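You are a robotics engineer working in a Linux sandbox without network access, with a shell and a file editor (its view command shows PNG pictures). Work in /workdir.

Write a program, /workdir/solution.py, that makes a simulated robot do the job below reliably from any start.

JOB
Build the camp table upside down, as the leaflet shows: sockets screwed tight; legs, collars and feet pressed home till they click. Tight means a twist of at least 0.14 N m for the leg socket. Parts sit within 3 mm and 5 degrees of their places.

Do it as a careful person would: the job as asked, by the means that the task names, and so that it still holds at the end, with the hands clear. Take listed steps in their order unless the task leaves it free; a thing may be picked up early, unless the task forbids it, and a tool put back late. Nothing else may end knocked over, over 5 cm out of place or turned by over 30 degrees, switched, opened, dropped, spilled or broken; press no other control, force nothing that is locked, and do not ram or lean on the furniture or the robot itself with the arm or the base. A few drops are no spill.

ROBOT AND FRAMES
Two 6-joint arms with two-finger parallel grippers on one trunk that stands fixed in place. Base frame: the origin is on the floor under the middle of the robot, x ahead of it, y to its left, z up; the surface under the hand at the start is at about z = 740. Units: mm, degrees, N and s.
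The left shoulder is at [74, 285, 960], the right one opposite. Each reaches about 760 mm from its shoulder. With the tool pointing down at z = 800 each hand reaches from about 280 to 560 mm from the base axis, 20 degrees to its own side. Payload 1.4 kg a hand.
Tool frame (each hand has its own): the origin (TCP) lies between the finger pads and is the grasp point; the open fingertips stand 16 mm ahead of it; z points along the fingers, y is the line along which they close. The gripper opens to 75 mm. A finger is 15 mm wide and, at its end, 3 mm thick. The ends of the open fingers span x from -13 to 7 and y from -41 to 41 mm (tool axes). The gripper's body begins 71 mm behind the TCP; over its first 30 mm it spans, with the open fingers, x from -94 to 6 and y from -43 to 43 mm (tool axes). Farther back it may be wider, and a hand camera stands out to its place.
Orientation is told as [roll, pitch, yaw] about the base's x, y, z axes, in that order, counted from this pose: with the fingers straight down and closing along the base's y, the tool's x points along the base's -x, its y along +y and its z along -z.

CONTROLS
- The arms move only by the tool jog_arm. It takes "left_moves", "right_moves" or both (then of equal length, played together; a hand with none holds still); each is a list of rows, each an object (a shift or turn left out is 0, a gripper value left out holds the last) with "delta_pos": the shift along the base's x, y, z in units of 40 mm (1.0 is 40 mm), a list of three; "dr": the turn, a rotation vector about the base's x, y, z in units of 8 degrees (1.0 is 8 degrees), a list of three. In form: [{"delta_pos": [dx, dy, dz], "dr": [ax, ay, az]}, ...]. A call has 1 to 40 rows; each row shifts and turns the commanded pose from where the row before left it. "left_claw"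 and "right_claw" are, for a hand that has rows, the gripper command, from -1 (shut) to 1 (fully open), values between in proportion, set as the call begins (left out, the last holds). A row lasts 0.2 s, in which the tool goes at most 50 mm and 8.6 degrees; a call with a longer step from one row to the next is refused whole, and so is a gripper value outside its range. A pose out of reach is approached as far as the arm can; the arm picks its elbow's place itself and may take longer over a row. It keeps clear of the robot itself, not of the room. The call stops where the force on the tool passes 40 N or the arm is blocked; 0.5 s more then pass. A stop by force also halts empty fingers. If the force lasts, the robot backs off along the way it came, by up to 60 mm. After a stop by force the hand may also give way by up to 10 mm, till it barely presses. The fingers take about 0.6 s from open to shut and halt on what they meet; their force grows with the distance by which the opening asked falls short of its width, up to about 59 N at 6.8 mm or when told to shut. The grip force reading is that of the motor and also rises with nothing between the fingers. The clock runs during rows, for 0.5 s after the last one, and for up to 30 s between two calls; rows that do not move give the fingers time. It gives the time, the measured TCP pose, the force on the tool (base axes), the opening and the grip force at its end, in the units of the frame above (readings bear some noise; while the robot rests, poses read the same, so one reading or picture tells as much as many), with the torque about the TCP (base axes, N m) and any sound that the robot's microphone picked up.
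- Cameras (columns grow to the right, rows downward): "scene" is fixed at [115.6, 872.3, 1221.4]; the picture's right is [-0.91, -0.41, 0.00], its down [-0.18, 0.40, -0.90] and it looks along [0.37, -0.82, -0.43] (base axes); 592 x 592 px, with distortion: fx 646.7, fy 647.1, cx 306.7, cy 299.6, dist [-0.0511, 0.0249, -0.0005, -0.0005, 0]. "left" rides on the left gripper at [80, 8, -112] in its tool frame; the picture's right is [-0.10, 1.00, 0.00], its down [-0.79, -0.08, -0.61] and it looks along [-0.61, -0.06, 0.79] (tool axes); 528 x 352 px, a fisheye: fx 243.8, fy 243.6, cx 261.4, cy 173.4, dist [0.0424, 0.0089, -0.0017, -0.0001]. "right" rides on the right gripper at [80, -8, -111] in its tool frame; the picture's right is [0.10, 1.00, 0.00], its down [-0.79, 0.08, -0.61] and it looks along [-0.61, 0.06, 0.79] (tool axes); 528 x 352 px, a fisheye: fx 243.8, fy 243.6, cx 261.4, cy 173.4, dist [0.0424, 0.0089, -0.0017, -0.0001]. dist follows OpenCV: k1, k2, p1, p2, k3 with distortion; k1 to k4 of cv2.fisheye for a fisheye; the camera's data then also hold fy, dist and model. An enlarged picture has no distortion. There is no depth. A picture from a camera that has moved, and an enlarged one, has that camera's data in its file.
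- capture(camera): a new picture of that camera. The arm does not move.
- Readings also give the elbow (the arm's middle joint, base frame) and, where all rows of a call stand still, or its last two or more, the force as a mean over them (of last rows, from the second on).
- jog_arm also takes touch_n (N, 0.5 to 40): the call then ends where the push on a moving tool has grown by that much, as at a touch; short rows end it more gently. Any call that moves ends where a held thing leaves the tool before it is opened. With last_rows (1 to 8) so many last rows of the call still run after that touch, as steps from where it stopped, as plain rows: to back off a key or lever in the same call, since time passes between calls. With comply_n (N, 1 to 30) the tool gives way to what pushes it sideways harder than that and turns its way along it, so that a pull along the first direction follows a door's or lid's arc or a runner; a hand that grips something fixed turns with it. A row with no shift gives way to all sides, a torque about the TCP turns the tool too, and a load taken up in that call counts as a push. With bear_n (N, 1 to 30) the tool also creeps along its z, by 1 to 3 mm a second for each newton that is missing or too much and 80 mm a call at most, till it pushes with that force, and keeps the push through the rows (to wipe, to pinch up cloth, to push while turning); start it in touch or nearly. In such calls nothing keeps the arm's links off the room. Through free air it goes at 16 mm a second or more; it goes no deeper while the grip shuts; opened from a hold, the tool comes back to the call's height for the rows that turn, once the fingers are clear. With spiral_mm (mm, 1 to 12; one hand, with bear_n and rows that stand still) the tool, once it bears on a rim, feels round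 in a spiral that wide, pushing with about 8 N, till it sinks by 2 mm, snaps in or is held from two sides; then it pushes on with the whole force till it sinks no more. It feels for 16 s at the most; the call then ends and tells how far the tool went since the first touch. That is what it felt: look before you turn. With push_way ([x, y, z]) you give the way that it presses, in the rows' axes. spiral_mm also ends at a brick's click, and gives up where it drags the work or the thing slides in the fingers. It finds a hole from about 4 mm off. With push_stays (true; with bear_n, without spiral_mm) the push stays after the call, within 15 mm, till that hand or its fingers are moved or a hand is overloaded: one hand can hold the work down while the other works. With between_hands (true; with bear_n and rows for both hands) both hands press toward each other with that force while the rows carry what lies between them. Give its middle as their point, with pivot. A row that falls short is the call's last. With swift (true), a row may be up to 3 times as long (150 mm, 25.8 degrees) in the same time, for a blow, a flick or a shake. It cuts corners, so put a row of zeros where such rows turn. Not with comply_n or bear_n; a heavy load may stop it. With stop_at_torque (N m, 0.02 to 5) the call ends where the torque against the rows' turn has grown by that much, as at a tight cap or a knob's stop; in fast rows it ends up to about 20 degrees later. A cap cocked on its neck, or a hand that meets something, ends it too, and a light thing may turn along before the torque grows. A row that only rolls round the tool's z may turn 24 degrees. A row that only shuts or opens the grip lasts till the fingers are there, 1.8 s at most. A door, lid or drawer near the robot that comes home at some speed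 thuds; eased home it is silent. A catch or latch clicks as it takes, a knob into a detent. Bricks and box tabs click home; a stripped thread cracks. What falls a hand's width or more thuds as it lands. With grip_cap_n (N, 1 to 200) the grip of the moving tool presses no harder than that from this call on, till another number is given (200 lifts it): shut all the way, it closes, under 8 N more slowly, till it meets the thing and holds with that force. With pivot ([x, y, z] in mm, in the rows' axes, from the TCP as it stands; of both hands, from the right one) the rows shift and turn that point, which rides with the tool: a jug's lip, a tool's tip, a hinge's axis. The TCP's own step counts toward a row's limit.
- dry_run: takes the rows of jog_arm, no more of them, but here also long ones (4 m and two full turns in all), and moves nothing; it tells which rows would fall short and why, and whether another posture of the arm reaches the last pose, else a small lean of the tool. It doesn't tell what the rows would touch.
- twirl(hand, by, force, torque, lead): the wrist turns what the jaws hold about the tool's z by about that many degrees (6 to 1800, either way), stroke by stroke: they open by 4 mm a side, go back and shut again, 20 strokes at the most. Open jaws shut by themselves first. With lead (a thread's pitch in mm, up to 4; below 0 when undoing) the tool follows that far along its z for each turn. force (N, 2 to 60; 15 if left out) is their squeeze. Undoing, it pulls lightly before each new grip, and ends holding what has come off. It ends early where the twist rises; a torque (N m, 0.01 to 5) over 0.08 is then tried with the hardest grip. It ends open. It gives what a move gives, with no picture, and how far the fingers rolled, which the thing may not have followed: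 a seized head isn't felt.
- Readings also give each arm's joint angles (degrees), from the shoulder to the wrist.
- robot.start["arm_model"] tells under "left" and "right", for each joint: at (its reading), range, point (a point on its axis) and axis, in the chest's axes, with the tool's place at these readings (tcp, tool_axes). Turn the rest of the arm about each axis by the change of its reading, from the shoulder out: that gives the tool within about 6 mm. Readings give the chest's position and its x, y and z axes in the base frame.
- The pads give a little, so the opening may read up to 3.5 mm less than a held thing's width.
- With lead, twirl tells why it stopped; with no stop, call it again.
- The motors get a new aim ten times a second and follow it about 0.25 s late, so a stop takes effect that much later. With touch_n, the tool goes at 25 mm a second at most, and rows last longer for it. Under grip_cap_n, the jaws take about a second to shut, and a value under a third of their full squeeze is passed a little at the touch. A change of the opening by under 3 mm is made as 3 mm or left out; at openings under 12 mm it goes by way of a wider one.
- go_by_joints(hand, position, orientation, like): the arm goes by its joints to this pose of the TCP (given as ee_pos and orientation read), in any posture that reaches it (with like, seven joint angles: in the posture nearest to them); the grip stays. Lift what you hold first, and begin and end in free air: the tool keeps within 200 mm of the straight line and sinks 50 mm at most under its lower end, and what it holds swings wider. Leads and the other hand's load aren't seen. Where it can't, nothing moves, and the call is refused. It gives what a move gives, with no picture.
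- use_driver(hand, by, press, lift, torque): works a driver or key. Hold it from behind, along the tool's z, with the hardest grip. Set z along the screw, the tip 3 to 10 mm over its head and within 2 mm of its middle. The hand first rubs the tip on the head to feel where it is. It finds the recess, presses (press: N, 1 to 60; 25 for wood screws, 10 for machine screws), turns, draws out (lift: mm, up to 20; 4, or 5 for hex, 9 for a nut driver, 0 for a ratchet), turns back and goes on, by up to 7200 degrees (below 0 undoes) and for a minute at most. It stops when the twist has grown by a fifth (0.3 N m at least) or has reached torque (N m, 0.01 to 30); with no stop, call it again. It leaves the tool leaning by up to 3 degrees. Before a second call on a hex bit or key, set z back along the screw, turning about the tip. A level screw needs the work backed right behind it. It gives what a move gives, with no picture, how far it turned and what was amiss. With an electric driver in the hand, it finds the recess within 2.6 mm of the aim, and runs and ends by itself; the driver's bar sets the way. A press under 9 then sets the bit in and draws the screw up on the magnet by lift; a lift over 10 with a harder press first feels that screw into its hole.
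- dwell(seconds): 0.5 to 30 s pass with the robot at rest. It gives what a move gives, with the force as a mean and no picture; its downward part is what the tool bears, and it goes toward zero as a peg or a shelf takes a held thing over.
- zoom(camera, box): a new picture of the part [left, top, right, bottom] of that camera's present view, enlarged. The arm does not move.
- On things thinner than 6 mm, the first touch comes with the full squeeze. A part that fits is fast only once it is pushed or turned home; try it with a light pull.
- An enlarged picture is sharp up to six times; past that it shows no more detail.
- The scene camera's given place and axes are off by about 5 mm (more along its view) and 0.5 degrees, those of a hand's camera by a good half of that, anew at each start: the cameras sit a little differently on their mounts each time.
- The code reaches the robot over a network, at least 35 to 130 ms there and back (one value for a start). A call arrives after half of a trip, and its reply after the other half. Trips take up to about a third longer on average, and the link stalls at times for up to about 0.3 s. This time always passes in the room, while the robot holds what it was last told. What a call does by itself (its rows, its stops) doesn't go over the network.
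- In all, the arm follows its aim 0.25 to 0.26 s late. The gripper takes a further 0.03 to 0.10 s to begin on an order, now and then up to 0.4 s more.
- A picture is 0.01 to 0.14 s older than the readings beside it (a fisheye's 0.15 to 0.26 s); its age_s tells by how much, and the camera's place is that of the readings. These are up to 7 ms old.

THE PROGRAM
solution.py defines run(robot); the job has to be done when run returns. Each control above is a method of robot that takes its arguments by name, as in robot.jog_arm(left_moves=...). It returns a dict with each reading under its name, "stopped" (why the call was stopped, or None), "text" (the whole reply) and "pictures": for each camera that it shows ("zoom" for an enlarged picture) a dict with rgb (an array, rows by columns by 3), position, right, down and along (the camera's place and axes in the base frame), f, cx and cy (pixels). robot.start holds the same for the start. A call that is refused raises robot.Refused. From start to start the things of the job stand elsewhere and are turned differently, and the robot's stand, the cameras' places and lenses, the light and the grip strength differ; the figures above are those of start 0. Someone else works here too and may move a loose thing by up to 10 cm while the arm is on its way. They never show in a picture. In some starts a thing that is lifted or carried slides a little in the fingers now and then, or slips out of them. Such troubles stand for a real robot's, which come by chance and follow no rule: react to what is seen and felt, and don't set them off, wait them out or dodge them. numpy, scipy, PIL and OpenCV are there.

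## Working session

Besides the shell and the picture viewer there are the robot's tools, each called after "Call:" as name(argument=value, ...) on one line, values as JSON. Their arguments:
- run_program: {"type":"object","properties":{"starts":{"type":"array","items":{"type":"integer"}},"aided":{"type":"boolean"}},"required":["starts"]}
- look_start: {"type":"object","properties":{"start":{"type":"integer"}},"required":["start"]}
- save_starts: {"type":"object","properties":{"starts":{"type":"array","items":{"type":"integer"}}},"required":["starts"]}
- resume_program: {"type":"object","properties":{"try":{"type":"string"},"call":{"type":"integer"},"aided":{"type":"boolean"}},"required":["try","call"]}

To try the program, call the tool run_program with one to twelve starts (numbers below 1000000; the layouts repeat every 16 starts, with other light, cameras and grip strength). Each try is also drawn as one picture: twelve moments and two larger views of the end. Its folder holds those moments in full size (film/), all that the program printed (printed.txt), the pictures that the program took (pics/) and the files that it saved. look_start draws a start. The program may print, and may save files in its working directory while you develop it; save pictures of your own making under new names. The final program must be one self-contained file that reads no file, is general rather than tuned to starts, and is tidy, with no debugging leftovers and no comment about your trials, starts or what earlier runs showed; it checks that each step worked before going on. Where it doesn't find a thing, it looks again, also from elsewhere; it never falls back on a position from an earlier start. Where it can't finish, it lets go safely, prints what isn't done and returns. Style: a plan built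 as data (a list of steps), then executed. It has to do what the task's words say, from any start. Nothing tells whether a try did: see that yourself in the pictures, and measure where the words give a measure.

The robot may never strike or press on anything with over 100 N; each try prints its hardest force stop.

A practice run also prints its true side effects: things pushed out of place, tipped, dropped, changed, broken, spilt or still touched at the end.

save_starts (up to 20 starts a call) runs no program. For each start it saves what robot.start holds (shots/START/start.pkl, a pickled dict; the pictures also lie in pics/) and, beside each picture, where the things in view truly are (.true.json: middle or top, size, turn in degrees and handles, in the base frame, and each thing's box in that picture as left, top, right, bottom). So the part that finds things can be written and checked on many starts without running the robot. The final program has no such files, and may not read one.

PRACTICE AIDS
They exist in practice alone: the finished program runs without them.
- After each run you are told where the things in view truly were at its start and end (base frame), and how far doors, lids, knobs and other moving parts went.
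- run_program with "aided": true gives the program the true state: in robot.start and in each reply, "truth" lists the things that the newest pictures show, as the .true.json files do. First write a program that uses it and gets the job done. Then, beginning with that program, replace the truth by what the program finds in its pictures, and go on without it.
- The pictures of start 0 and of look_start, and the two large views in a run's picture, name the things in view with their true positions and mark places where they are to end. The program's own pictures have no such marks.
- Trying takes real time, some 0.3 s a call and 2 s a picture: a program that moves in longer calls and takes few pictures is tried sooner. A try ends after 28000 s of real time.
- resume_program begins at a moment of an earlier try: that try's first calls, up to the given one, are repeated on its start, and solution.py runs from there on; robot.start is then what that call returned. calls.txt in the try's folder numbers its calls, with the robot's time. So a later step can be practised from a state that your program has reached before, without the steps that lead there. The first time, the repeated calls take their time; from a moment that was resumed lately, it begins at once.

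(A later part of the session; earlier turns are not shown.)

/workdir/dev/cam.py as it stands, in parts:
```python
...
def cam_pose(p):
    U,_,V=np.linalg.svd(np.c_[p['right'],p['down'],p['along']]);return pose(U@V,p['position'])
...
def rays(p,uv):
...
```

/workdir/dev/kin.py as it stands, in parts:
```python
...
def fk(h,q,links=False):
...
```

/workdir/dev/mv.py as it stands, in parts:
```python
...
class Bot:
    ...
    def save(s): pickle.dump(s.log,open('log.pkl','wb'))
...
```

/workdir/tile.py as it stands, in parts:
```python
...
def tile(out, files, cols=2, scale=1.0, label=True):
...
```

```bash
mkdir -p /workdir/src; cd /workdir/src; cat > a_geo.py <<'E'
"""Builds the camp table upside down: sockets, legs, braces, collars and feet.

The hand cameras calibrate the arms against the board and the table top, and measure every
part before it is gripped, in the fingers and where it ends up. A small planner picks hand,
grip and path, and sets a part down in between where one grip can't do the move.
Lengths are in mm, angles in degrees, poses are 4x4 matrices in the robot's base frame.
"""
import itertools
import math
from dataclasses import dataclass, field

import cv2
import numpy as np
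from scipy.ndimage import gaussian_filter1d, maximum_filter1d
from scipy.spatial.transform import Rotation

cv2.setNumThreads(1)


class Setback(Exception):
    """An attempt didn't work out; looking again and retrying may help."""


# ---------------------------------------------------------------- rigid motion

EX, EY, UP = np.eye(3)


def norm(v):
    return np.sqrt(np.sum(np.square(v), axis=-1))


def unit(v):
    v = np.asarray(v, float)
    return v / np.maximum(norm(v), 1e-12)[..., None]


def rotation(vector):
    return Rotation.from_rotvec(vector, degrees=True).as_matrix()


def rotvec(matrix):
    return Rotation.from_matrix(matrix).as_rotvec(degrees=True)


def pose(turn=np.eye(3), at=(0, 0, 0)):
    turn, at = np.asarray(turn, float), np.asarray(at, float)
    out = np.zeros(np.broadcast_shapes(turn.shape[:-2], at.shape[:-1]) + (4, 4))
    out[..., :3, :3], out[..., :3, 3], out[..., 3, 3] = turn, at, 1
    return out


def shift(x=0.0, y=0.0, z=0.0):
    return pose(at=(x, y, z))


def spin(axis, degrees):
    return pose(rotation(np.multiply.outer(np.asarray(degrees, float), axis)))


def inverse(frame):
    back = np.swapaxes(frame[..., :3, :3], -1, -2)
    return pose(back, -(back @ frame[..., :3, 3:])[..., 0])


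def carry(frame, points):
    return np.asarray(points, float) @ frame[:3, :3].T + frame[:3, 3]


def moved(frame, by):
    return pose(frame[..., :3, :3], frame[..., :3, 3] + by)


def nudged(frame, twist):
    """Turns a frame about its own origin and shifts it, both in base axes."""
    return pose(rotation(twist[:3]) @ frame[:3, :3], frame[:3, 3] + twist[3:])


def twist_between(start, end):
    turn = rotvec(end[..., :3, :3] @ np.swapaxes(start[..., :3, :3], -1, -2))
    return np.concatenate([turn, end[..., :3, 3] - start[..., :3, 3]], -1)


def angle(a, b):
    return np.degrees(np.arccos(np.clip(np.sum(unit(a) * unit(b), -1), -1, 1)))


def swing(a, b):
    """The shortest turn that takes direction a to direction b."""
    return unit(np.cross(a, b)) * angle(a, b)


def pointing(heading, tilt, at):
    """A tool pose: fingers down, then tilted toward the heading."""
    return pose(at=at) @ spin(UP, heading) @ spin(EY, 180 - np.asarray(tilt, float))


# ---------------------------------------------------------------- arm kinematics

HANDS = ("left", "right")
SIDE = {"left": -1.0, "right": 1.0}
MOUNT = {"left": np.array([60.0, 300.0, 960.0]), "right": np.array([60.0, -300.0, 960.0])}
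SHOULDER, UPPER_ARM, FOREARM, WRIST = 20.0, 264.0, math.hypot(245, 60), 74.0
FOREARM_BEND = math.atan2(60, 245)
TOOL_OFFSET, TOOL_LENGTH = 44.0, 166.3
JOINT_LOW = np.array([-148.0, -88.0, 22.0, -88.0, 2.0, -118.0])
JOINT_HIGH = np.array([148.0, 118.0, 175.0, 88.0, 178.0, 118.0])
JOINT_STIFFNESS = np.array([80.0, 80.0, 80.0, 10.0, 10.0, 10.0])


def chain(hand, joints):
    """Tool pose, and a point on each joint's axis with that axis."""
    q = np.radians(joints)[..., None]
    side = SIDE[hand]
    yaw = side * q[..., 0, :]
    out = np.cos(yaw) * EX + np.sin(yaw) * EY
    across = np.cos(yaw) * EY - np.sin(yaw) * EX

    def leaning(t):
        return np.sin(t) * out + np.cos(t) * UP

    pitch = q[..., 1, :] + q[..., 2, :] + q[..., 3, :]
    mount = MOUNT[hand] + 0 * out
    shoulder = mount + SHOULDER * out
    elbow = shoulder + UPPER_ARM * leaning(q[..., 1, :])
    wrist = elbow + FOREARM * leaning(q[..., 1, :] + q[..., 2, :] - FOREARM_BEND)
    cross = wrist + WRIST * leaning(pitch)
    back = leaning(pitch + math.pi / 2)
    sway, roll = side * (math.pi / 2 - q[..., 4, :]), side * q[..., 5, :]
    z = np.cos(sway) * leaning(pitch) + np.sin(sway) * across
    x = np.cos(roll) * back + np.sin(roll) * np.cross(z, back)
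    tool = pose(np.stack([x, np.cross(z, x), z], -1), cross + TOOL_LENGTH * z + TOOL_OFFSET * x)
    points = np.stack([mount, shoulder, elbow, wrist, cross, cross], -2)
    axes = np.stack([side * UP + 0 * out, across, across, across, side * back, side * z], -2)
    return tool, points, axes


def forward(hand, joints):
    return chain(hand, joints)[0]


def backward(hand, tool):
    """Joint angles for tool poses; NaN where a pose is out of reach."""
    side = SIDE[hand]
    x, z = tool[..., :3, 0], tool[..., :3, 2]
    cross = tool[..., :3, 3] - TOOL_LENGTH * z - TOOL_OFFSET * x - MOUNT[hand]
    out = unit(cross * [1, 1, 0])
    sway = np.arcsin(np.clip(np.sum(z * np.cross(UP, out), -1), -1, 1))
    pitch = np.arctan2(np.sum(z * out, -1), z[..., 2]) % (2 * math.pi)
    far = np.sum(cross * out, -1) - SHOULDER - WRIST * np.sin(pitch)
    high = cross[..., 2] - WRIST * np.cos(pitch)
    cosine = (far**2 + high**2 - UPPER_ARM**2 - FOREARM**2) / (2 * UPPER_ARM * FOREARM)
    bend = np.arccos(np.where(np.abs(cosine) < 1, cosine, np.nan))
    lift = np.arctan2(far, high) - np.arctan2(FOREARM * np.sin(bend), UPPER_ARM + FOREARM * np.cos(bend))
    back = np.cos(pitch)[..., None] * out - np.sin(pitch)[..., None] * UP
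    roll = np.arctan2(np.sum(x * np.cross(z, back), -1), np.sum(x * back, -1))
    elbow = bend + FOREARM_BEND
    return np.degrees(np.stack([side * np.arctan2(out[..., 1], out[..., 0]), lift, elbow,
                                pitch - lift - elbow, math.pi / 2 - side * sway, side * roll], -1))


def joint_room(joints):
    """Degrees left to the nearest joint limit."""
    return np.nan_to_num(np.minimum(joints - JOINT_LOW, JOINT_HIGH - joints).min(-1), nan=-90)


def joint_torques(hand, joints, force, at, moment=(0, 0, 0)):
    """Joint torques (N m) that exert a force at a point, and a moment."""
    _, points, axes = chain(hand, joints)
    return np.sum(axes * (np.cross((at - points) / 1000, force) + moment), -1)


def weight_torques(hand, joints):
    """Rough gravity load (N m) on the shoulder, the elbow and the two wrist joints."""
    tool, points, axes = chain(hand, joints)
    masses = np.array([1.0, 0.9, 0.75, 0.7])
    centres = np.array([points[1:3].mean(0), points[2:4].mean(0), points[3:5].mean(0),
                        points[4] + 70 * tool[:3, 2]])
    levers = np.array([masses[k:] @ (centres[k:] - points[k + 1]) for k in range(4)])
    return np.sum(np.cross(levers, -9.81e-3 * UP) * axes[1:5], -1)


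E
cat > b_shapes.py <<'E'
# ---------------------------------------------------------------- the kit and the hands

# Heights are counted from the board's face, places from the middle of the board or the top.
BOARD_HALF, BOARD_THICK = np.array([155.0, 418.5]), 11.0
TOP_HALF, TOP_THICK = np.array([115.0, 160.0]), 5.0
CORNERS = [(85.0, -130.0), (85.0, 130.0), (-85.0, -130.0), (-85.0, 130.0)]
CUPS = [(115.0, -212.0 - 57 * k) for k in range(4)]
CRADLES = [("short brace", 211.0), ("short brace", 269.0), ("long brace", 327.0), ("long brace", 385.0)]
RING = np.stack([np.cos(np.arange(48) * math.pi / 24), np.sin(np.arange(48) * math.pi / 24)], -1)


def lathe(material, profile, frame=np.eye(4)):
    """Convex pieces (material, vertices) of a turned shape given as (radius, height) pairs."""
    rings = [carry(frame, np.c_[r * RING, np.full(len(RING), z)]) for r, z in profile]
    return [(material, np.vstack(pair)) for pair in zip(rings, rings[1:])]


def block(low, high):
    return np.array(list(itertools.product(*zip(low, high))), float)


@dataclass
class Shape:
    pieces: list
    cylinders: list
    height: float


def brace_shape(half):
    pieces = lathe("steel", [(3.5, z) for z in np.linspace(25 - half, half - 25, 5)], shift(z=5) @ spin(EY, 90))
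    cylinders = [((12 - half, 0, 5), (half - 12, 0, 5), 4.5)]
    for end in (-1, 1):
        pieces += lathe("dark", [(11.3, 0), (12, 0.7), (12, 9.3), (11.3, 10)], shift(x=end * half))
        pieces.append(("dark", block((end * (half - 25), -5, 0.5), (end * (half - 11), 5, 9.5))))
        cylinders.append(((end * half, 0, 0), (end * half, 0, 10), 12))
    return Shape(pieces, cylinders, 10)


def upright(*sections):
    return [((0, 0, low), (0, 0, high), radius) for low, high, radius in sections]


SHAPES = {
    "socket": Shape(lathe("dark", [(14.8, 0), (14.8, 14), (12, 20), (12, 39), (11, 40)]),
                    upright((0, 17, 15), (17, 40, 12)), 40),
    "leg": Shape(lathe("orange", [(6.5, 0), (8, 1.5), (8, 45), (8, 89), (7, 90)])
                 + lathe("steel", [(6, 90), (6, 125), (6, 158), (4.5, 160)]),
                 upright((0, 90, 8), (90, 160, 6)), 160),
    "collar": Shape(lathe("blue", [(10.3, 0), (11, 0.7), (11, 11.3), (10.3, 12)]), upright((0, 12, 11)), 12),
    "foot": Shape(lathe("dark", [(9.5, 0), (10, 0.5), (10, 13), (11.5, 17), (11.5, 21), (9.5, 23)]),
                  upright((0, 23, 11.5)), 23),
    "long brace": brace_shape(130),
    "short brace": brace_shape(85),
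    "stud": Shape(lathe("steel", [(4, 0), (4, 11.5), (2.8, 13)]), upright((0, 13, 4)), 13),
    "cup": Shape(lathe("steel", [(13, 0), (13, 22)]), upright((0, 22, 13)), 22),
}


def finger_vertices(width, side):
    """One finger as two convex pieces, in the tool frame: rows of x, distance from the pad, z."""
    tip = [(7, 0, 16), (-8, 0, 16), (7, 3, 16), (-8, 3, 16)]
    middle = [(6, 0, -10), (-32, 0, -10), (6, 7, -10), (-32, 5, -10)]
    root = [(6, 2, -76), (-94, 2, -76), (-94, 2, -64), (6, 25, -76), (6, 25, -55), (-94, 22, -76), (-94, 20, -64)]
    return [(np.array(piece, float) + [0, width / 2, 0]) * [1, side, 1] for piece in (tip + middle, middle + root)]


def hand_pieces(width):
    body = [block((-94, -48, -101), (8, 48, -68))]
    body += [vertices for _, vertices in lathe("dark", [(31, -200), (31, -101)], shift(x=-TOOL_OFFSET))]
    return finger_vertices(width, 1) + finger_vertices(width, -1) + body


E
cat > /workdir/dev/lib.py <<'E'
import glob,os
_src=os.environ.get('SRC','/workdir/src')
for _f in sorted(glob.glob(_src+'/[a-z]_*.py')): exec(compile(open(_f).read(),_f,'exec'),globals())
np.set_printoptions(precision=2,suppress=True,linewidth=170)
E
cd /workdir/dev; python3 - <<'E'
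from lib import *
import kin, cam, pickle
rng=np.random.default_rng(0)
for h in HANDS:
    q=np.array([20,30,80,40,80,10.])+rng.normal(0,15,(3,6))
    print(np.abs(forward(h,q)-np.array([kin.fk(h,x) for x in q])).max(), np.abs(backward(h,forward(h,q))-q).max())
    T,P,A=chain(h,q[0])
    print([np.abs(twist_between(T,forward(h,q[0]+np.eye(6)[i]*.01))[:3]*100-A[i]).max().round(4) for i in range(6)], weight_torques(h,q[0]))
print(np.abs(pointing(20,30,[1,2,3])-kin.tool(20,30,[1,2,3])).max())
L=pickle.load(open('/workdir/runs/006_start0/log.pkl','rb'))
for a,b in zip(L,L[1:]):
    if b['box'] is not None and b['cam']!='scene' and a['box'] is None:
        R=cam.cam_pose(a['pic'])[:3,:3].T@cam.cam_pose(b['pic'])[:3,:3];bx=np.array([int(v) for v in b['box']]);c=(bx[:2]+bx[2:])/2
        print(bx,rotvec(R),swing(UP,cam.rays(a['pic'],c)),b['pic']['f'],b['pic']['cx'],b['pic']['cy'],b['pic']['rgb'].shape,b['pic']['position']-a['pic']['position'])
E
```

```text
0.0 4.973799150320701e-14
[np.float64(0.0), np.float64(0.0), np.float64(0.0), np.float64(0.0), np.float64(0.0), np.float64(0.0)] [8.47 5.   0.44 0.14]
0.0 1.1368683772161603e-13
[np.float64(0.0), np.float64(0.0), np.float64(0.0), np.float64(0.0), np.float64(0.0), np.float64(0.0)] [ 9.61  4.33 -0.09  0.16]
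1.1102230246251565e-16
[141  93 381 253] [0. 0. 0.] [ 0.09 -0.09  0.  ] 481.3 264.9 264.7 (528, 528, 3) [0. 0. 0.]
[141  93 381 253] [0. 0. 0.] [ 0.09 -0.09  0.  ] 481.3 264.9 264.7 (528, 528, 3) [0. 0. 0.]
[141  93 381 253] [0. 0. 0.] [ 0.09 -0.09  0.  ] 481.3 264.9 264.7 (528, 528, 3) [0. 0. 0.]
[141  93 381 253] [0. 0. 0.] [ 0.09 -0.09  0.  ] 481.3 264.9 264.7 (528, 528, 3) [0. 0. 0.]
[201  78 321 158] [0. 0. 0.] [13.   -0.09  0.  ] 1005.7 265.9 505.7 (528, 528, 3) [0. 0. 0.]
[208  71 328 151] [0. 0. 0.] [14.64  1.55 -0.  ] 998.0 233.6 536.2 (528, 528, 3) [ 0.  -0.1  0. ]
[201  70 321 150] [0. 0. 0.] [14.87 -0.09  0.  ] 997.1 265.6 539.4 (528, 528, 3) [0. 0. 0.]
[202  79 322 159] [0. 0. 0.] [12.77  0.14 -0.  ] 1006.7 261.0 501.6 (528, 528, 3) [0. 0. 0.]
[202  80 322 160] [0. 0. 0.] [12.53  0.14 -0.  ] 1007.7 261.3 497.2 (528, 528, 3) [0. 0. 0.]
[207  89 327 169] [0. 0. 0.] [10.43  1.31 -0.  ] 1015.5 238.2 459.5 (528, 528, 3) [0. 0. 0.]
[202  99 322 179] [0. 0. 0.] [ 8.08  0.14 -0.  ] 1024.5 260.9 415.6 (528, 528, 3) [0. 0. 0.]
[199 122 319 202] [0. 0. 0.] [ 2.68 -0.56  0.  ] 1039.7 274.8 314.6 (528, 528, 3) [0. 0. 0.]
[213  82 333 162] [0. 0. 0.] [12.07  2.72 -0.  ] 1007.7 210.8 489.8 (528, 528, 3) [0. 0. 0.]
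[201  88 321 168] [0. 0. 0.] [10.66 -0.09  0.  ] 1015.5 265.9 463.1 (528, 528, 3) [0. 0. 0.]
```

```bash
cd /workdir/src; cat > c_vision.py <<'E'
# ---------------------------------------------------------------- pictures and edges


def camera_pose(picture):
    u, _, v = np.linalg.svd(np.c_[picture["right"], picture["down"], picture["along"]])
    return pose(u @ v, picture["position"])


class View:
    """A picture, the best estimate of where it was taken from, and the pixels the robot hides."""

    def __init__(self, picture, frame):
        self.lens = {key: value for key, value in picture.items() if key != "rgb"}
        self.frame = frame
        self.rgb = picture["rgb"]
        self.image = cv2.GaussianBlur(self.rgb.astype(np.float32), (0, 0), 0.7)
        self.hidden = np.zeros(self.rgb.shape[:2], np.uint8)
        if self.lens.get("model") == "fisheye":
            rows, columns = np.indices(self.hidden.shape)
            self.hidden[np.hypot(columns - self.lens["cx"], rows - self.lens["cy"]) > self.rgb.shape[1] / 2] = 1

    def project(self, points):
        return lens_pixels(self.lens, (np.asarray(points, float) - self.frame[:3, 3]) @ self.frame[:3, :3])

    def distance(self, point):
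        return norm(np.asarray(point) - self.frame[:3, 3])

    def on_level(self, pixels, height):
        """Where the rays through these pixels meet a level plane."""
        rays = lens_rays(self.lens, pixels) @ self.frame[:3, :3].T
        return self.frame[:3, 3] + rays * ((height - self.frame[2, 3]) / np.minimum(rays[..., 2:], -1e-3))

    def sample(self, image, pixels, outside=0):
        grid = np.clip(pixels, -9999, 9999).astype(np.float32)
        return cv2.remap(image, grid[..., 0], grid[..., 1], cv2.INTER_LINEAR,
                         borderMode=cv2.BORDER_CONSTANT, borderValue=outside)

    def sees(self, points):
        return self.sample(self.hidden, self.project(points).reshape(1, -1, 2), 1)[0] == 0

    def hide(self, vertices, margin=0.0):
        """Masks a convex body, grown by a margin in mm."""
        local = (vertices - self.frame[:3, 3]) @ self.frame[:3, :3]
        if self.lens.get("model") == "fisheye":
            a, b = np.triu_indices(len(local[::1 + len(local) // 12]), 1)
            few = local[::1 + len(local) // 12]
            local = np.vstack([local, (few[a] + few[b]) / 2])
        local = local[local[:, 2] > 0.2 * norm(local)]
        if len(local) > 2:
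            pixels = np.clip(lens_pixels(self.lens, local), -5000, 5000)
            hull = cv2.convexHull(np.round(pixels).astype(np.int32))
            cv2.fillConvexPoly(self.hidden, hull, 1)
            grow = int(2 * margin * self.lens["f"] / norm(local).max())
            cv2.polylines(self.hidden, [hull], True, 1, max(1, grow))


def fisheye_gain(k, t):
    return 1 + t**2 * (k[0] + t**2 * (k[1] + t**2 * (k[2] + t**2 * k[3])))


def radial_gain(k, r2):
    return 1 + r2 * (k[0] + r2 * (k[1] + r2 * k[4]))


def lens_pixels(lens, local):
    flat, depth = local[..., :2], local[..., 2:]
    if lens.get("model") == "fisheye":
        t = np.arctan2(norm(flat)[..., None], depth)
        flat = unit(flat) * t * fisheye_gain(lens["dist"], np.minimum(t, 1.6))
    else:
        flat = flat / np.maximum(depth, 1e-3)
        if lens.get("model"):
            flat = flat * radial_gain(lens["dist"], np.minimum(norm(flat)[..., None] ** 2, 1.5))
    return flat * [lens["f"], lens.get("fy", lens["f"])] + [lens["cx"], lens["cy"]]


def lens_rays(lens, pixels):
    seen = (np.asarray(pixels, float) - [lens["cx"], lens["cy"]]) / [lens["f"], lens.get("fy", lens["f"])]
    flat = seen
    for _ in range(6 if lens.get("model") else 0):
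        r = norm(flat)[..., None]
        flat = seen / (fisheye_gain(lens["dist"], r) if lens["model"] == "fisheye" else radial_gain(lens["dist"], r**2))
    r = norm(flat)[..., None]
    if lens.get("model") == "fisheye":
        return np.concatenate([unit(flat) * np.sin(r), np.cos(r)], -1)
    return unit(np.concatenate([flat, np.ones_like(r)], -1))


TINTS = {"green": np.array([-1, 2, -1]) / 0.14, "mat": np.array([-1, 0, 1]) / 0.14,
         "blue": np.array([-1, 0, 1]) / 0.18, "orange": np.array([1, -1, 0]) / 0.14}


def tint(colour, material):
    """About 1 or more where a colour is that of the material rather than grey."""
    return (colour @ TINTS[material]) / (colour.sum(-1) + 25)


def contrast(material, inside, outside):
    """From 0 to 1: how much a step in colour looks like the rim of this material."""
    steps = np.log((outside + 8) / (inside + 8))
    if material == "dark":
        value = np.maximum(steps.mean(-1), -0.35 * steps.mean(-1)) / 0.25
    elif material == "steel":
        value = norm(steps) / 0.4
    else:
        value = tint(inside, material) - tint(outside, material)
    return np.clip(1.25 * value - 0.25, 0, 1)


@dataclass
class Outline:
    """Points of a model's outline with their outward normals in the picture."""
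    points: np.ndarray
    normals: np.ndarray
    materials: np.ndarray

    def only(self, keep):
        return Outline(self.points[keep], self.normals[keep], self.materials[keep])

    def slopes(self, view, centre):
        """Pixels moved along each normal for a twist of the points about a centre."""
        here = view.project(self.points)
        by_shift = np.stack([np.sum((view.project(self.points + 0.1 * axis) - here) * self.normals, -1)
                             for axis in np.eye(3)], -1) / 0.1
        return np.c_[np.radians(np.cross(self.points - centre, by_shift)), by_shift]


def silhouette(view, pieces, frame, spacing=5.0):
    """The visible outline of a shape made of convex pieces."""
    cover = np.zeros_like(view.hidden)
    points, normals, materials = [], [], []
    for material, vertices in pieces:
        corners = carry(frame, vertices)
        pixels = np.clip(view.project(corners), -3000, 3000)
        loop = cv2.convexHull(pixels.astype(np.float32), returnPoints=False)[:, 0]
        cv2.fillConvexPoly(cover, np.round(pixels[loop] * 16).astype(np.int32), 1, shift=4)
        ahead = np.roll(loop, -1)
        run = pixels[ahead] - pixels[loop]
        ends = np.cumsum(norm(run))
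        marks = np.arange(min(spacing, ends[-1]) / 2, ends[-1], spacing)
        k = np.searchsorted(ends, marks)
        back = ((ends[k] - marks) / np.maximum(norm(run[k]), 1e-9))[:, None]
        points.append(corners[ahead[k]] * (1 - back) + corners[loop[k]] * back)
        normals.append(unit(np.c_[run[k, 1], -run[k, 0]]))
        materials += [material] * len(k)
    line = Outline(np.vstack(points), np.vstack(normals), np.array(materials))
    if not len(line.points):
        return line
    beyond = view.project(line.points) + 1.8 * line.normals
    return line.only((view.sample(cover, beyond[None], 1)[0] == 0) & view.sees(line.points))


def straight_edges(view, frame, runs, spacing):
    """The visible outline of straight edges given as (start, end, outward, material)."""
    points, alongs, outwards, materials = [], [], [], []
    for start, end, outward, material in runs:
        count = int(math.dist(start, end) / spacing) + 1
        points.append(carry(frame, np.linspace(start, end, count)))
        alongs.append(np.tile(frame[:3, :3] @ unit(np.subtract(end, start)), (count, 1)))
        outwards.append(np.tile(frame[:3, :3] @ outward, (count, 1)))
        materials += [material] * count
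    points = np.vstack(points)
    here = view.project(points)
    along = unit(view.project(points + np.vstack(alongs)) - here)
    normals = np.c_[along[:, 1], -along[:, 0]]
    normals *= np.sign(np.sum((view.project(points + np.vstack(outwards)) - here) * normals, -1))[:, None]
    apart = norm(np.diff(here, axis=0, prepend=here[:1] + 99))
    spaced = np.diff(np.floor(np.cumsum(np.minimum(apart, 4)) / 4), prepend=-1) > 0
    return Outline(points, normals, np.array(materials)).only(view.sees(points) & spaced)


def scan(view, line, reach):
    """Edges found along each normal within a reach in pixels: their offsets and strengths."""
    offsets = np.arange(-reach - 4, reach + 5, dtype=float)
    grid = view.project(line.points)[:, None] + line.normals[:, None] * offsets[:, None]
    along = line.normals[:, None, ::-1] * [1, -1]
    colour = sum(view.sample(view.image, grid + step * along) for step in (-1.6, 0, 1.6)) / 3
    blind = maximum_filter1d(view.sample(view.hidden, grid, 1), 7, axis=1)[:, 4:-4]
    slope = norm(gaussian_filter1d(colour, 0.7, axis=1, order=1))
    before, peak, after = slope[:, 3:-5], slope[:, 4:-4], slope[:, 5:-3]
    inside, outside = (colour[:, 1:-7] + colour[:, 2:-6]) / 2, (colour[:, 6:-2] + colour[:, 7:-1]) / 2
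    strength = np.zeros(peak.shape)
    for material in set(line.materials):
        rows = line.materials == material
        strength[rows] = contrast(material, inside[rows], outside[rows])
    strength *= (peak > before) & (peak >= after) & (blind == 0)
    strength *= np.clip(2.5 * peak / (maximum_filter1d(peak, 7, axis=1) + 1e-6) - 1, 0, 1)
    bend = np.minimum(before - 2 * peak + after, -1e-6)
    return offsets[4:-4] + np.clip(0.5 * (before - after) / bend, -0.5, 0.5), strength


def best_guess(slopes, strength, mean, covariance, rng):
    """Cross-entropy search for the change that puts most outline points on an edge."""
    reach = strength.shape[1] // 2
    rows = np.arange(len(slopes))
    weight = np.linalg.inv(covariance)
    centre, spread = mean, covariance
    for _ in range(5):
        blur = max(1.0, 0.25 * math.sqrt(np.mean(np.sum(slopes @ spread * slopes, -1))))
        table = gaussian_filter1d(maximum_filter1d(strength, 1 + 2 * int(blur), axis=1), blur / 2, axis=1)
        guesses = centre + rng.standard_normal((300, len(mean))) @ np.linalg.cholesky(spread).T
        guesses[0] = centre
        columns = np.clip(np.rint(guesses @ slopes.T).astype(int) + reach, 0, 2 * reach)
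        merit = 60 * table[rows, columns].mean(-1) - 0.5 * np.sum((guesses - mean) @ weight * (guesses - mean), -1)
        elite = guesses[np.argsort(-merit)[:15]]
        centre, spread = elite[:5].mean(0), 0.7 * np.cov(elite.T) + 0.2 * spread
    return elite[0]


def align(outlines, covariance, noise, rounds=3):
    """Fits a model's parameters to the edges in some pictures.

    outlines(x) lists (view, outline, slopes) for parameters x, whose prior is zero with this
    covariance. Returns x, its covariance, and how well each outline point is matched.
    """
    rng = np.random.default_rng(0)
    weight = np.linalg.inv(covariance)
    x, final, matched = np.zeros(len(covariance)), covariance, np.zeros(0)
    for turn in range(rounds):
        seen = [entry for entry in outlines(x) if len(entry[2])]
        if not seen:
            return x, covariance, np.zeros(0)
        slopes = np.vstack([entry[2] for entry in seen])
        doubt = covariance * 0.06**turn
        spread = math.sqrt(np.percentile(np.sum(slopes @ doubt * slopes, -1), 80))
        scans = [scan(view, line, int(np.clip(3 * spread, 5, 70))) for view, line, _ in seen]
        offsets, strength = (np.vstack(part) for part in zip(*scans))
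        step = best_guess(slopes, strength, np.zeros(len(x)), doubt, rng) if spread > 1.5 else np.zeros(len(x))
        rows = np.arange(len(slopes))
        for tolerance in (3.0, 2.0, 1.5, 1.0, 1.0):
            closeness = strength * np.exp(-0.5 * ((offsets - (slopes @ step)[:, None]) / tolerance) ** 2)
            k = closeness.argmax(1)
            matched = closeness[rows, k]
            pull = slopes.T * matched / noise**2
            final = np.linalg.inv(pull @ slopes + weight)
            step = final @ (pull @ offsets[rows, k] - weight @ x)
        x = x + step
    return x, final, strength[rows, k] * (np.abs(offsets[rows, k] - slopes @ step) < 2)


@dataclass
class Fit:
    frame: np.ndarray
    covariance: np.ndarray
    matched: np.ndarray

    @property
    def quality(self):
        return float(self.matched.sum() / max(len(self.matched), 12))


def doubt(turns, shifts, axes=np.eye(3)):
    """The covariance of a twist, from standard deviations about and along the given axes."""
    both = np.kron(np.eye(2), axes)
    return both @ np.diag(np.r_[np.broadcast_to(turns, 3), np.broadcast_to(shifts, 3)] ** 2.0) @ both.T


def fit_shape(views, pieces, frame, covariance, pivot=(0, 0, 0), rounds=3):
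    """Refines the pose of a shape from its silhouettes; the twist is about its pivot point."""
    start, back = frame @ shift(*pivot), shift(*np.negative(pivot))

    def outlines(x):
        centred = nudged(start, x)
        lines = [(view, silhouette(view, pieces, centred @ back)) for view in views]
        return [(view, line, line.slopes(view, centred[:3, 3])) for view, line in lines]

    x, final, matched = align(outlines, covariance, 1.5, rounds)
    return Fit(nudged(start, x) @ back, final, matched)


E
cat > d_belief.py <<'E'
# ---------------------------------------------------------------- where hands, board and top truly are


def rim_runs(half, corner, height, material, eye=None):
    """The straight edges of a slab's outline; sides that face the eye count at their foot."""
    runs = []
    for axis, sign in itertools.product((0, 1), (-1, 1)):
        outward, along = sign * np.eye(3)[axis], np.eye(3)[1 - axis] * (half[1 - axis] - corner)
        middle = outward * half[axis] + UP * (0 if eye is not None and eye @ outward > half[axis] else height)
        runs.append((middle - along, middle + along, outward, material))
    return runs


class Belief:
    """A Kalman filter over each arm's errors and the poses of the board and the table top.

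    An arm's errors are: joint offsets, sag under weight, its mount, its camera's seat, and
    play in the joints, which only holds near the posture in which it was seen.
    """

    SPREADS = {"offset": [1.0, 1.5, 1.5, 2.0, 1.5, 2.0], "sag": [0.15, 0.3, 1.0, 1.0],
               "mount": [0.5, 0.8, 0.3, 5.0, 5.0, 4.0], "seat": [0.5, 0.5, 0.5, 4.0, 4.0, 5.0],
               "play": [0.08, 0.06, 0.06, 0.15, 0.15, 0.2]}
    PLAY_RANGE = 40.0

    def __init__(self, seats, top):
        self.seats, self.eyes = seats, dict(seats)
        self.last = {hand: np.zeros(6) for hand in HANDS}
        self.slots, spreads = {}, []
        entries = [((hand, name), values) for hand in HANDS for name, values in self.SPREADS.items()]
        for key, values in entries + [("board", [3.0, 20.0, 20.0, 4.0]), ("top", [2.0, 15.0, 15.0])]:
            self.slots[key] = np.arange(len(values)) + len(spreads)
            spreads += values
        self.state, self.covariance = np.zeros(len(spreads)), np.diag(np.square(spreads))
        self.state[self.slots["board"]], self.state[self.slots["top"]] = top, top[:3]

    def value(self, *key):
        return self.state[self.slots[key if len(key) > 1 else key[0]]]

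    @property
    def board(self):
        return pose(at=self.value("board")[1:]) @ spin(UP, self.value("board")[0])

    @property
    def top(self):
        return pose(at=np.r_[self.value("top")[1:], self.value("board")[3]]) @ spin(UP, self.value("top")[0])

    def corner(self, index):
        return self.top @ shift(*CORNERS[index], TOP_THICK)

    def kept(self, hand, joints):
        return math.exp(-norm(joints - self.last[hand]) / self.PLAY_RANGE)

    def camera(self, hand, joints):
        bent = joints + self.value(hand, "offset") + self.kept(hand, joints) * self.value(hand, "play")
        bent[1:5] += self.value(hand, "sag") * weight_torques(hand, joints)
        mount, seat = pose(at=MOUNT[hand]), self.value(hand, "seat")
        return (nudged(mount, self.value(hand, "mount")) @ inverse(mount) @ forward(hand, bent)
                @ self.seats[hand] @ pose(rotation(seat[:3]), seat[3:]))

    def tool(self, hand, joints):
        return self.camera(hand, joints) @ inverse(self.eyes[hand])

    def joints_for(self, hand, tool, near=None):
        """The joint readings at which the fingers truly are at this pose."""
        joints = backward(hand, tool) if near is None else near
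        for _ in range(3):
            if np.isnan(joints).any():
                break
            joints = backward(hand, tool @ inverse(self.tool(hand, joints)) @ forward(hand, joints))
        return joints

    def loosen(self, key, spreads):
        """Notes that the board or the top may have been pushed."""
        slots = self.slots[key][:3]
        self.covariance[slots, slots] += np.square(spreads)

    def arrive(self, hand, joints):
        kept, slots = self.kept(hand, joints) * 0.97, self.slots[hand, "play"]
        self.state[slots] *= kept
        self.covariance[slots] *= kept
        self.covariance[:, slots] *= kept
        self.covariance[slots, slots] += (1 - kept**2) * np.square(self.SPREADS["play"])
        self.last[hand] = joints

    def sensitivity(self, hand, joints, camera):
        """How the camera's twist and the poses of board and top depend on the state."""
        _, points, axes = chain(hand, joints)
        by_joint = np.c_[axes, np.radians(np.cross(axes, camera[:3, 3] - points))].T
        out = np.zeros((13, len(self.state)))
        out[:6, self.slots[hand, "offset"]] = out[:6, self.slots[hand, "play"]] = by_joint
        out[:6, self.slots[hand, "sag"]] = by_joint[:, 1:5] * weight_torques(hand, joints)
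        by_mount = np.eye(6)
        by_mount[3:, :3] = np.radians(np.cross(np.eye(3), camera[:3, 3] - MOUNT[hand])).T
        out[:6, self.slots[hand, "mount"]] = by_mount
        out[:6, self.slots[hand, "seat"]] = np.kron(np.eye(2), camera[:3, :3])
        out[6:, np.r_[self.slots["board"], self.slots["top"]]] = np.eye(7)
        return out

    def observe(self, view, hand, joints, fixed=()):
        """Corrects the state from the outlines of the board, the top and the shapes fixed on it.

        Sets the view's pose and returns the share of the top's outline that was matched.
        """
        self.arrive(hand, joints)
        camera, board, top = self.camera(hand, joints), self.board, self.top
        link = self.sensitivity(hand, joints, camera)
        prior = link @ self.covariance @ link.T + np.diag(np.square([0.04] * 3 + [0.15] * 3 + [0.03] + [0.15] * 3
                                                                    + [0.03, 0.1, 0.1]))
        on_top = []

        def outlines(x):
            view.frame = nudged(camera, x[:6])
            new_board, new_top = nudged(board, np.r_[0, 0, x[6:10]]), nudged(top, np.r_[0, 0, x[10:], x[9]])
            eye = carry(inverse(new_top), view.frame[:3, 3])
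            lines = [straight_edges(view, new_board, rim_runs(BOARD_HALF, 5, 0, "mat"), 8),
                     straight_edges(view, new_top, rim_runs(TOP_HALF, 14, TOP_THICK, "green", eye), 5)]
            lines += [silhouette(view, pieces, new_top @ place, 7) for pieces, place in fixed]
            entries = []
            for k, line in enumerate(lines):
                slopes = np.zeros((len(line.points), 13))
                slopes[:, :6] = -line.slopes(view, view.frame[:3, 3])
                own = line.slopes(view, (new_top if k else new_board)[:3, 3])
                slopes[:, [10, 11, 12, 9] if k else [6, 7, 8, 9]] = own[:, 2:]
                entries.append((view, line, slopes))
            on_top[:] = [k > 0 for k, line in enumerate(lines) for _ in line.points]
            return entries

        x, final, matched = align(outlines, prior, 1.0)
        view.frame = camera
        if matched.sum() < max(15, 0.3 * len(matched)):
            return 0.0
        gain = self.covariance @ link.T @ np.linalg.inv(prior)
        self.state = self.state + gain @ x
        self.covariance = self.covariance - gain @ (prior - final) @ gain.T
        self.covariance = (self.covariance + self.covariance.T) / 2
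        view.frame = nudged(camera, x[:6])
        return float(matched[on_top].sum() / max(sum(on_top), 12))


def find_top(views, height):
    """A rough yaw and place of the green top: the rectangle that best covers what looks green."""
    cell = 6.0
    xs, ys = np.arange(0, 1000, cell), np.arange(-700, 700, cell)
    ground = np.stack(np.broadcast_arrays(xs[:, None], ys[None], height + TOP_THICK), -1)
    votes = np.zeros(ground.shape[:2], np.float32)
    for view in views:
        pixels = view.project(ground)
        green = tint(view.sample(view.image, pixels), "green")
        votes += np.where(view.sample(view.hidden, pixels, 1) == 0, np.where(green > 0.9, 1, -0.7), 0)
    grid = np.stack(np.broadcast_arrays(np.arange(-36, 37)[:, None], np.arange(-36, 37)[None], 0), -1) * cell
    best = (0.0, None)
    for yaw in range(-45, 46, 3):
        inside = (np.abs(grid @ rotation(yaw * UP))[..., :2] < TOP_HALF).all(-1).astype(np.float32)
        merit = cv2.filter2D(votes, -1, inside / inside.sum(), borderType=cv2.BORDER_CONSTANT)
        i, j = np.unravel_index(merit.argmax(), merit.shape)
        if merit[i, j] > best[0]:
            best = (merit[i, j], np.array([yaw, xs[i], ys[j], height], float))
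    return best[1] if best[0] > 0.2 else None


E
cd /workdir/dev; cat > dbg.py <<'E'
from lib import *
from PIL import Image
import pickle
def read_pose(r,h): return pose(Rotation.from_euler('xyz',r[h+'_orientation'],degrees=True).as_matrix()@np.diag([-1.,1,-1]),r[h+'_ee_pos'])
def mkview(B,pic,h,w):
    q=backward(h,camera_pose(pic)@inverse(B.seats[h]));v=View(pic,B.camera(h,q));T=B.tool(h,q)
    for P in hand_pieces(w): v.hide(carry(T,P),3)
    return v,q
def draw(v,lines,gain=1.5,hid=True):
    im=np.clip(v.rgb*gain,0,255).astype(np.uint8).copy()
    if hid:
        cs,_=cv2.findContours(v.hidden,cv2.RETR_LIST,cv2.CHAIN_APPROX_NONE);cv2.drawContours(im,cs,-1,(255,255,0),1)
    for l in lines:
        for u in v.project(l.points): cv2.circle(im,(int(round(u[0])),int(round(u[1]))),0,(255,0,0),-1)
    return im
def sheet(ims,cols,name='/workdir/pics/t.png',scale=1):
    h=max(i.shape[0] for i in ims);w=max(i.shape[1] for i in ims);rows=-(-len(ims)//cols);W=np.zeros((h*rows,w*cols,3),np.uint8)
    for k,i in enumerate(ims): W[k//cols*h:k//cols*h+i.shape[0],k%cols*w:k%cols*w+i.shape[1]]=i
    if scale!=1: W=cv2.resize(W,None,fx=scale,fy=scale,interpolation=cv2.INTER_AREA)
    Image.fromarray(W).save(name)
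def start_belief(s):
    d=pickle.load(open(f'/workdir/shots/{s}/start.pkl','rb'))
    seats={h:inverse(read_pose(d,h))@camera_pose(d['pictures'][h]) for h in HANDS}
    B=Belief(seats,np.zeros(4));vs=[mkview(B,d['pictures'][h],h,75)[0] for h in HANDS]
    top=find_top(vs,751.);B=Belief(seats,top);out=[]
    for h in HANDS:
        v,q=mkview(B,d['pictures'][h],h,75);out.append((v,B.observe(v,h,q)))
    return B,top,out
def rims(B,v): return [straight_edges(v,B.board,rim_runs(BOARD_HALF,5,0,'mat'),8),straight_edges(v,B.top,rim_runs(TOP_HALF,14,TOP_THICK,'green',carry(inverse(B.top),v.frame[:3,3])),5)]
E
cat > t1.py <<'E'
from dbg import *
import time
for s in range(16):
    t=time.time();B,top,o=start_belief(s);print(s,top,B.value('board'),B.value('top'),[round(x[1],2) for x in o],round(time.time()-t,2))
for s in (0,15):
    B,_,_=start_belief(s);E={h:[] for h in HANDS};ims=[];t=time.time()
    for e in pickle.load(open(f'/workdir/runs/005_start{s}/log.pkl','rb')):
        h=e['cam'];v,q=mkview(B,e['pic'],h,75);T0=B.tool(h,q);m=B.observe(v,h,q);T1=v.frame@inverse(B.eyes[h])
        E[h].append(np.r_[twist_between(T0,T1),m]);ims.append(draw(v,rims(B,v)))
    print(time.time()-t,B.value('board'),B.value('top'))
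    for h in HANDS:
        X=np.array(E[h]);print(h,'first',np.abs(X[:5]).max(0),'rms later',np.sqrt((X[8:]**2).mean(0)),'minq',X[:,6].min().round(2));print('   ',[(n,B.value(h,n)) for n in ('offset','sag','mount','seat')])
sheet([ims[i] for i in (0,3,33,36)],2)
E
python3 t1.py
```

```text
0 [  9. 426.  38. 751.] [  3.61 420.71  52.97 748.89] [  3.37 422.25  53.1 ] [0.81, 0.9] 0.75
1 [  3. 414. 110. 751.] [  2.24 423.63 110.69 752.12] [  2.12 425.88 109.27] [0.91, 0.92] 0.58
2 [  3. 534. -40. 751.] [ -0.01 529.3  -10.41 748.75] [  0.09 532.45  -8.6 ] [0.9, 0.97] 0.52
3 [  3. 480. -10. 751.] [  1.65 476.47  -3.4  748.93] [  1.48 478.61   1.02] [0.81, 0.79] 0.53
4 [ -3. 534.  92. 751.] [ -1.44 531.78  89.08 751.24] [ -1.6  533.87  91.03] [0.56, 0.88] 0.54
5 [ -3. 438. 194. 751.] [ -1.36 433.37 193.28 749.81] [ -1.56 435.16 194.67] [0.92, 0.87] 0.56
6 [ -3. 486.  44. 751.] [ -1.95 487.19  42.01 750.6 ] [ -2.19 489.21  41.38] [0.86, 0.81] 0.55
7 [ -3. 510. -46. 751.] [ -2.62 531.06 -60.01 752.02] [ -2.58 534.17 -57.99] [0.91, 0.86] 0.54
8 [  3. 468.   8. 751.] [  0.69 487.97  43.24 750.39] [  0.61 491.31  18.19] [0.75, 0.44] 0.57
9 [  3. 396.  92. 751.] [  1.98 370.82  98.37 748.77] [  1.63 371.78  98.78] [0.85, 0.84] 0.55
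10 [  9. 462.  38. 751.] [  2.79 468.5   58.79 750.12] [  2.74 470.78  57.72] [0.92, 0.88] 0.55
11 [ -3. 438. -28. 751.] [ -0.94 434.31 -11.73 749.73] [ -1.34 435.45 -11.02] [0.8, 0.79] 0.54
12 [  3. 528. -34. 751.] [  2.52 527.66 -37.33 750.91] [  2.25 530.92 -38.26] [0.9, 0.94] 0.52
13 [ -6. 408. -10. 751.] [ -2.45 386.68  -3.18 749.9 ] [ -2.49 388.93  -3.76] [0.87, 0.9] 0.53
14 [  3. 396.  68. 751.] [  1.9  380.    51.55 750.05] [  1.71 381.27  50.98] [0.83, 0.82] 0.54
15 [ -3. 438.  44. 751.] [ -1.61 434.37  43.6  748.95] [ -1.86 436.58  44.57] [0.88, 0.89] 0.54
3.3611862659454346 [  1.14 433.48  54.59 749.84] [  1.04 433.78  54.27]
left first [0.4  0.22 1.24 5.77 2.3  2.02 0.96] rms later [0.08 0.08 0.13 0.5  0.56 0.42 0.92] minq 0.78
    [('offset', array([-1.22, -0.12,  0.14,  0.62, -1.12,  2.5 ])), ('sag', array([ 0.01,  0.13, -0.04, -0.05])), ('mount', array([ 0.31, -0.22,  0.11, -1.43,  1.42, -4.33])), ('seat', array([ 0.04, -0.26,  0.16,  0.84,  5.21,  0.41]))]
right first [0.22 0.33 0.52 5.78 5.09 2.73 0.96] rms later [0.12 0.13 0.15 0.65 0.63 0.45 0.91] minq 0.65
    [('offset', array([ 0.58,  0.88,  0.1 , -2.51, -1.09,  2.1 ])), ('sag', array([0.02, 0.11, 0.17, 0.47])), ('mount', array([-0.18, -0.74,  0.05,  0.1 , -4.26,  5.49])), ('seat', array([-0.06, -0.01,  0.21, -0.82,  2.77, -7.5 ]))]
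2.6471259593963623 [ -0.36 432.44  47.97 750.5 ] [ -0.49 433.08  48.25]
left first [0.4  0.48 0.72 4.71 4.32 1.97 0.97] rms later [0.07 0.08 0.15 0.56 0.58 0.46 0.97] minq 0.83
    [('offset', array([ 0.46, -0.08,  0.62, -1.17,  0.51,  0.14])), ('sag', array([0.02, 0.07, 0.05, 0.05])), ('mount', array([ 0.24, -0.4 , -0.04, -1.38, -1.68, -2.41])), ('seat', array([-0.07,  0.37,  0.06,  1.01,  2.42, -8.28]))]
right first [0.27 0.43 0.8  3.33 5.74 2.06 0.92] rms later [0.14 0.18 0.16 0.95 0.75 0.51 0.89] minq 0.58
    [('offset', array([-0.68,  1.16, -0.83,  1.64, -0.56, -0.9 ])), ('sag', array([ 0.01,  0.11,  0.23, -0.04])), ('mount', array([-0.26, -0.34, -0.06,  2.28,  0.96,  2.91])), ('seat', array([-0.09,  0.49,  0.29,  3.82, -1.14, -1.48]))]
```

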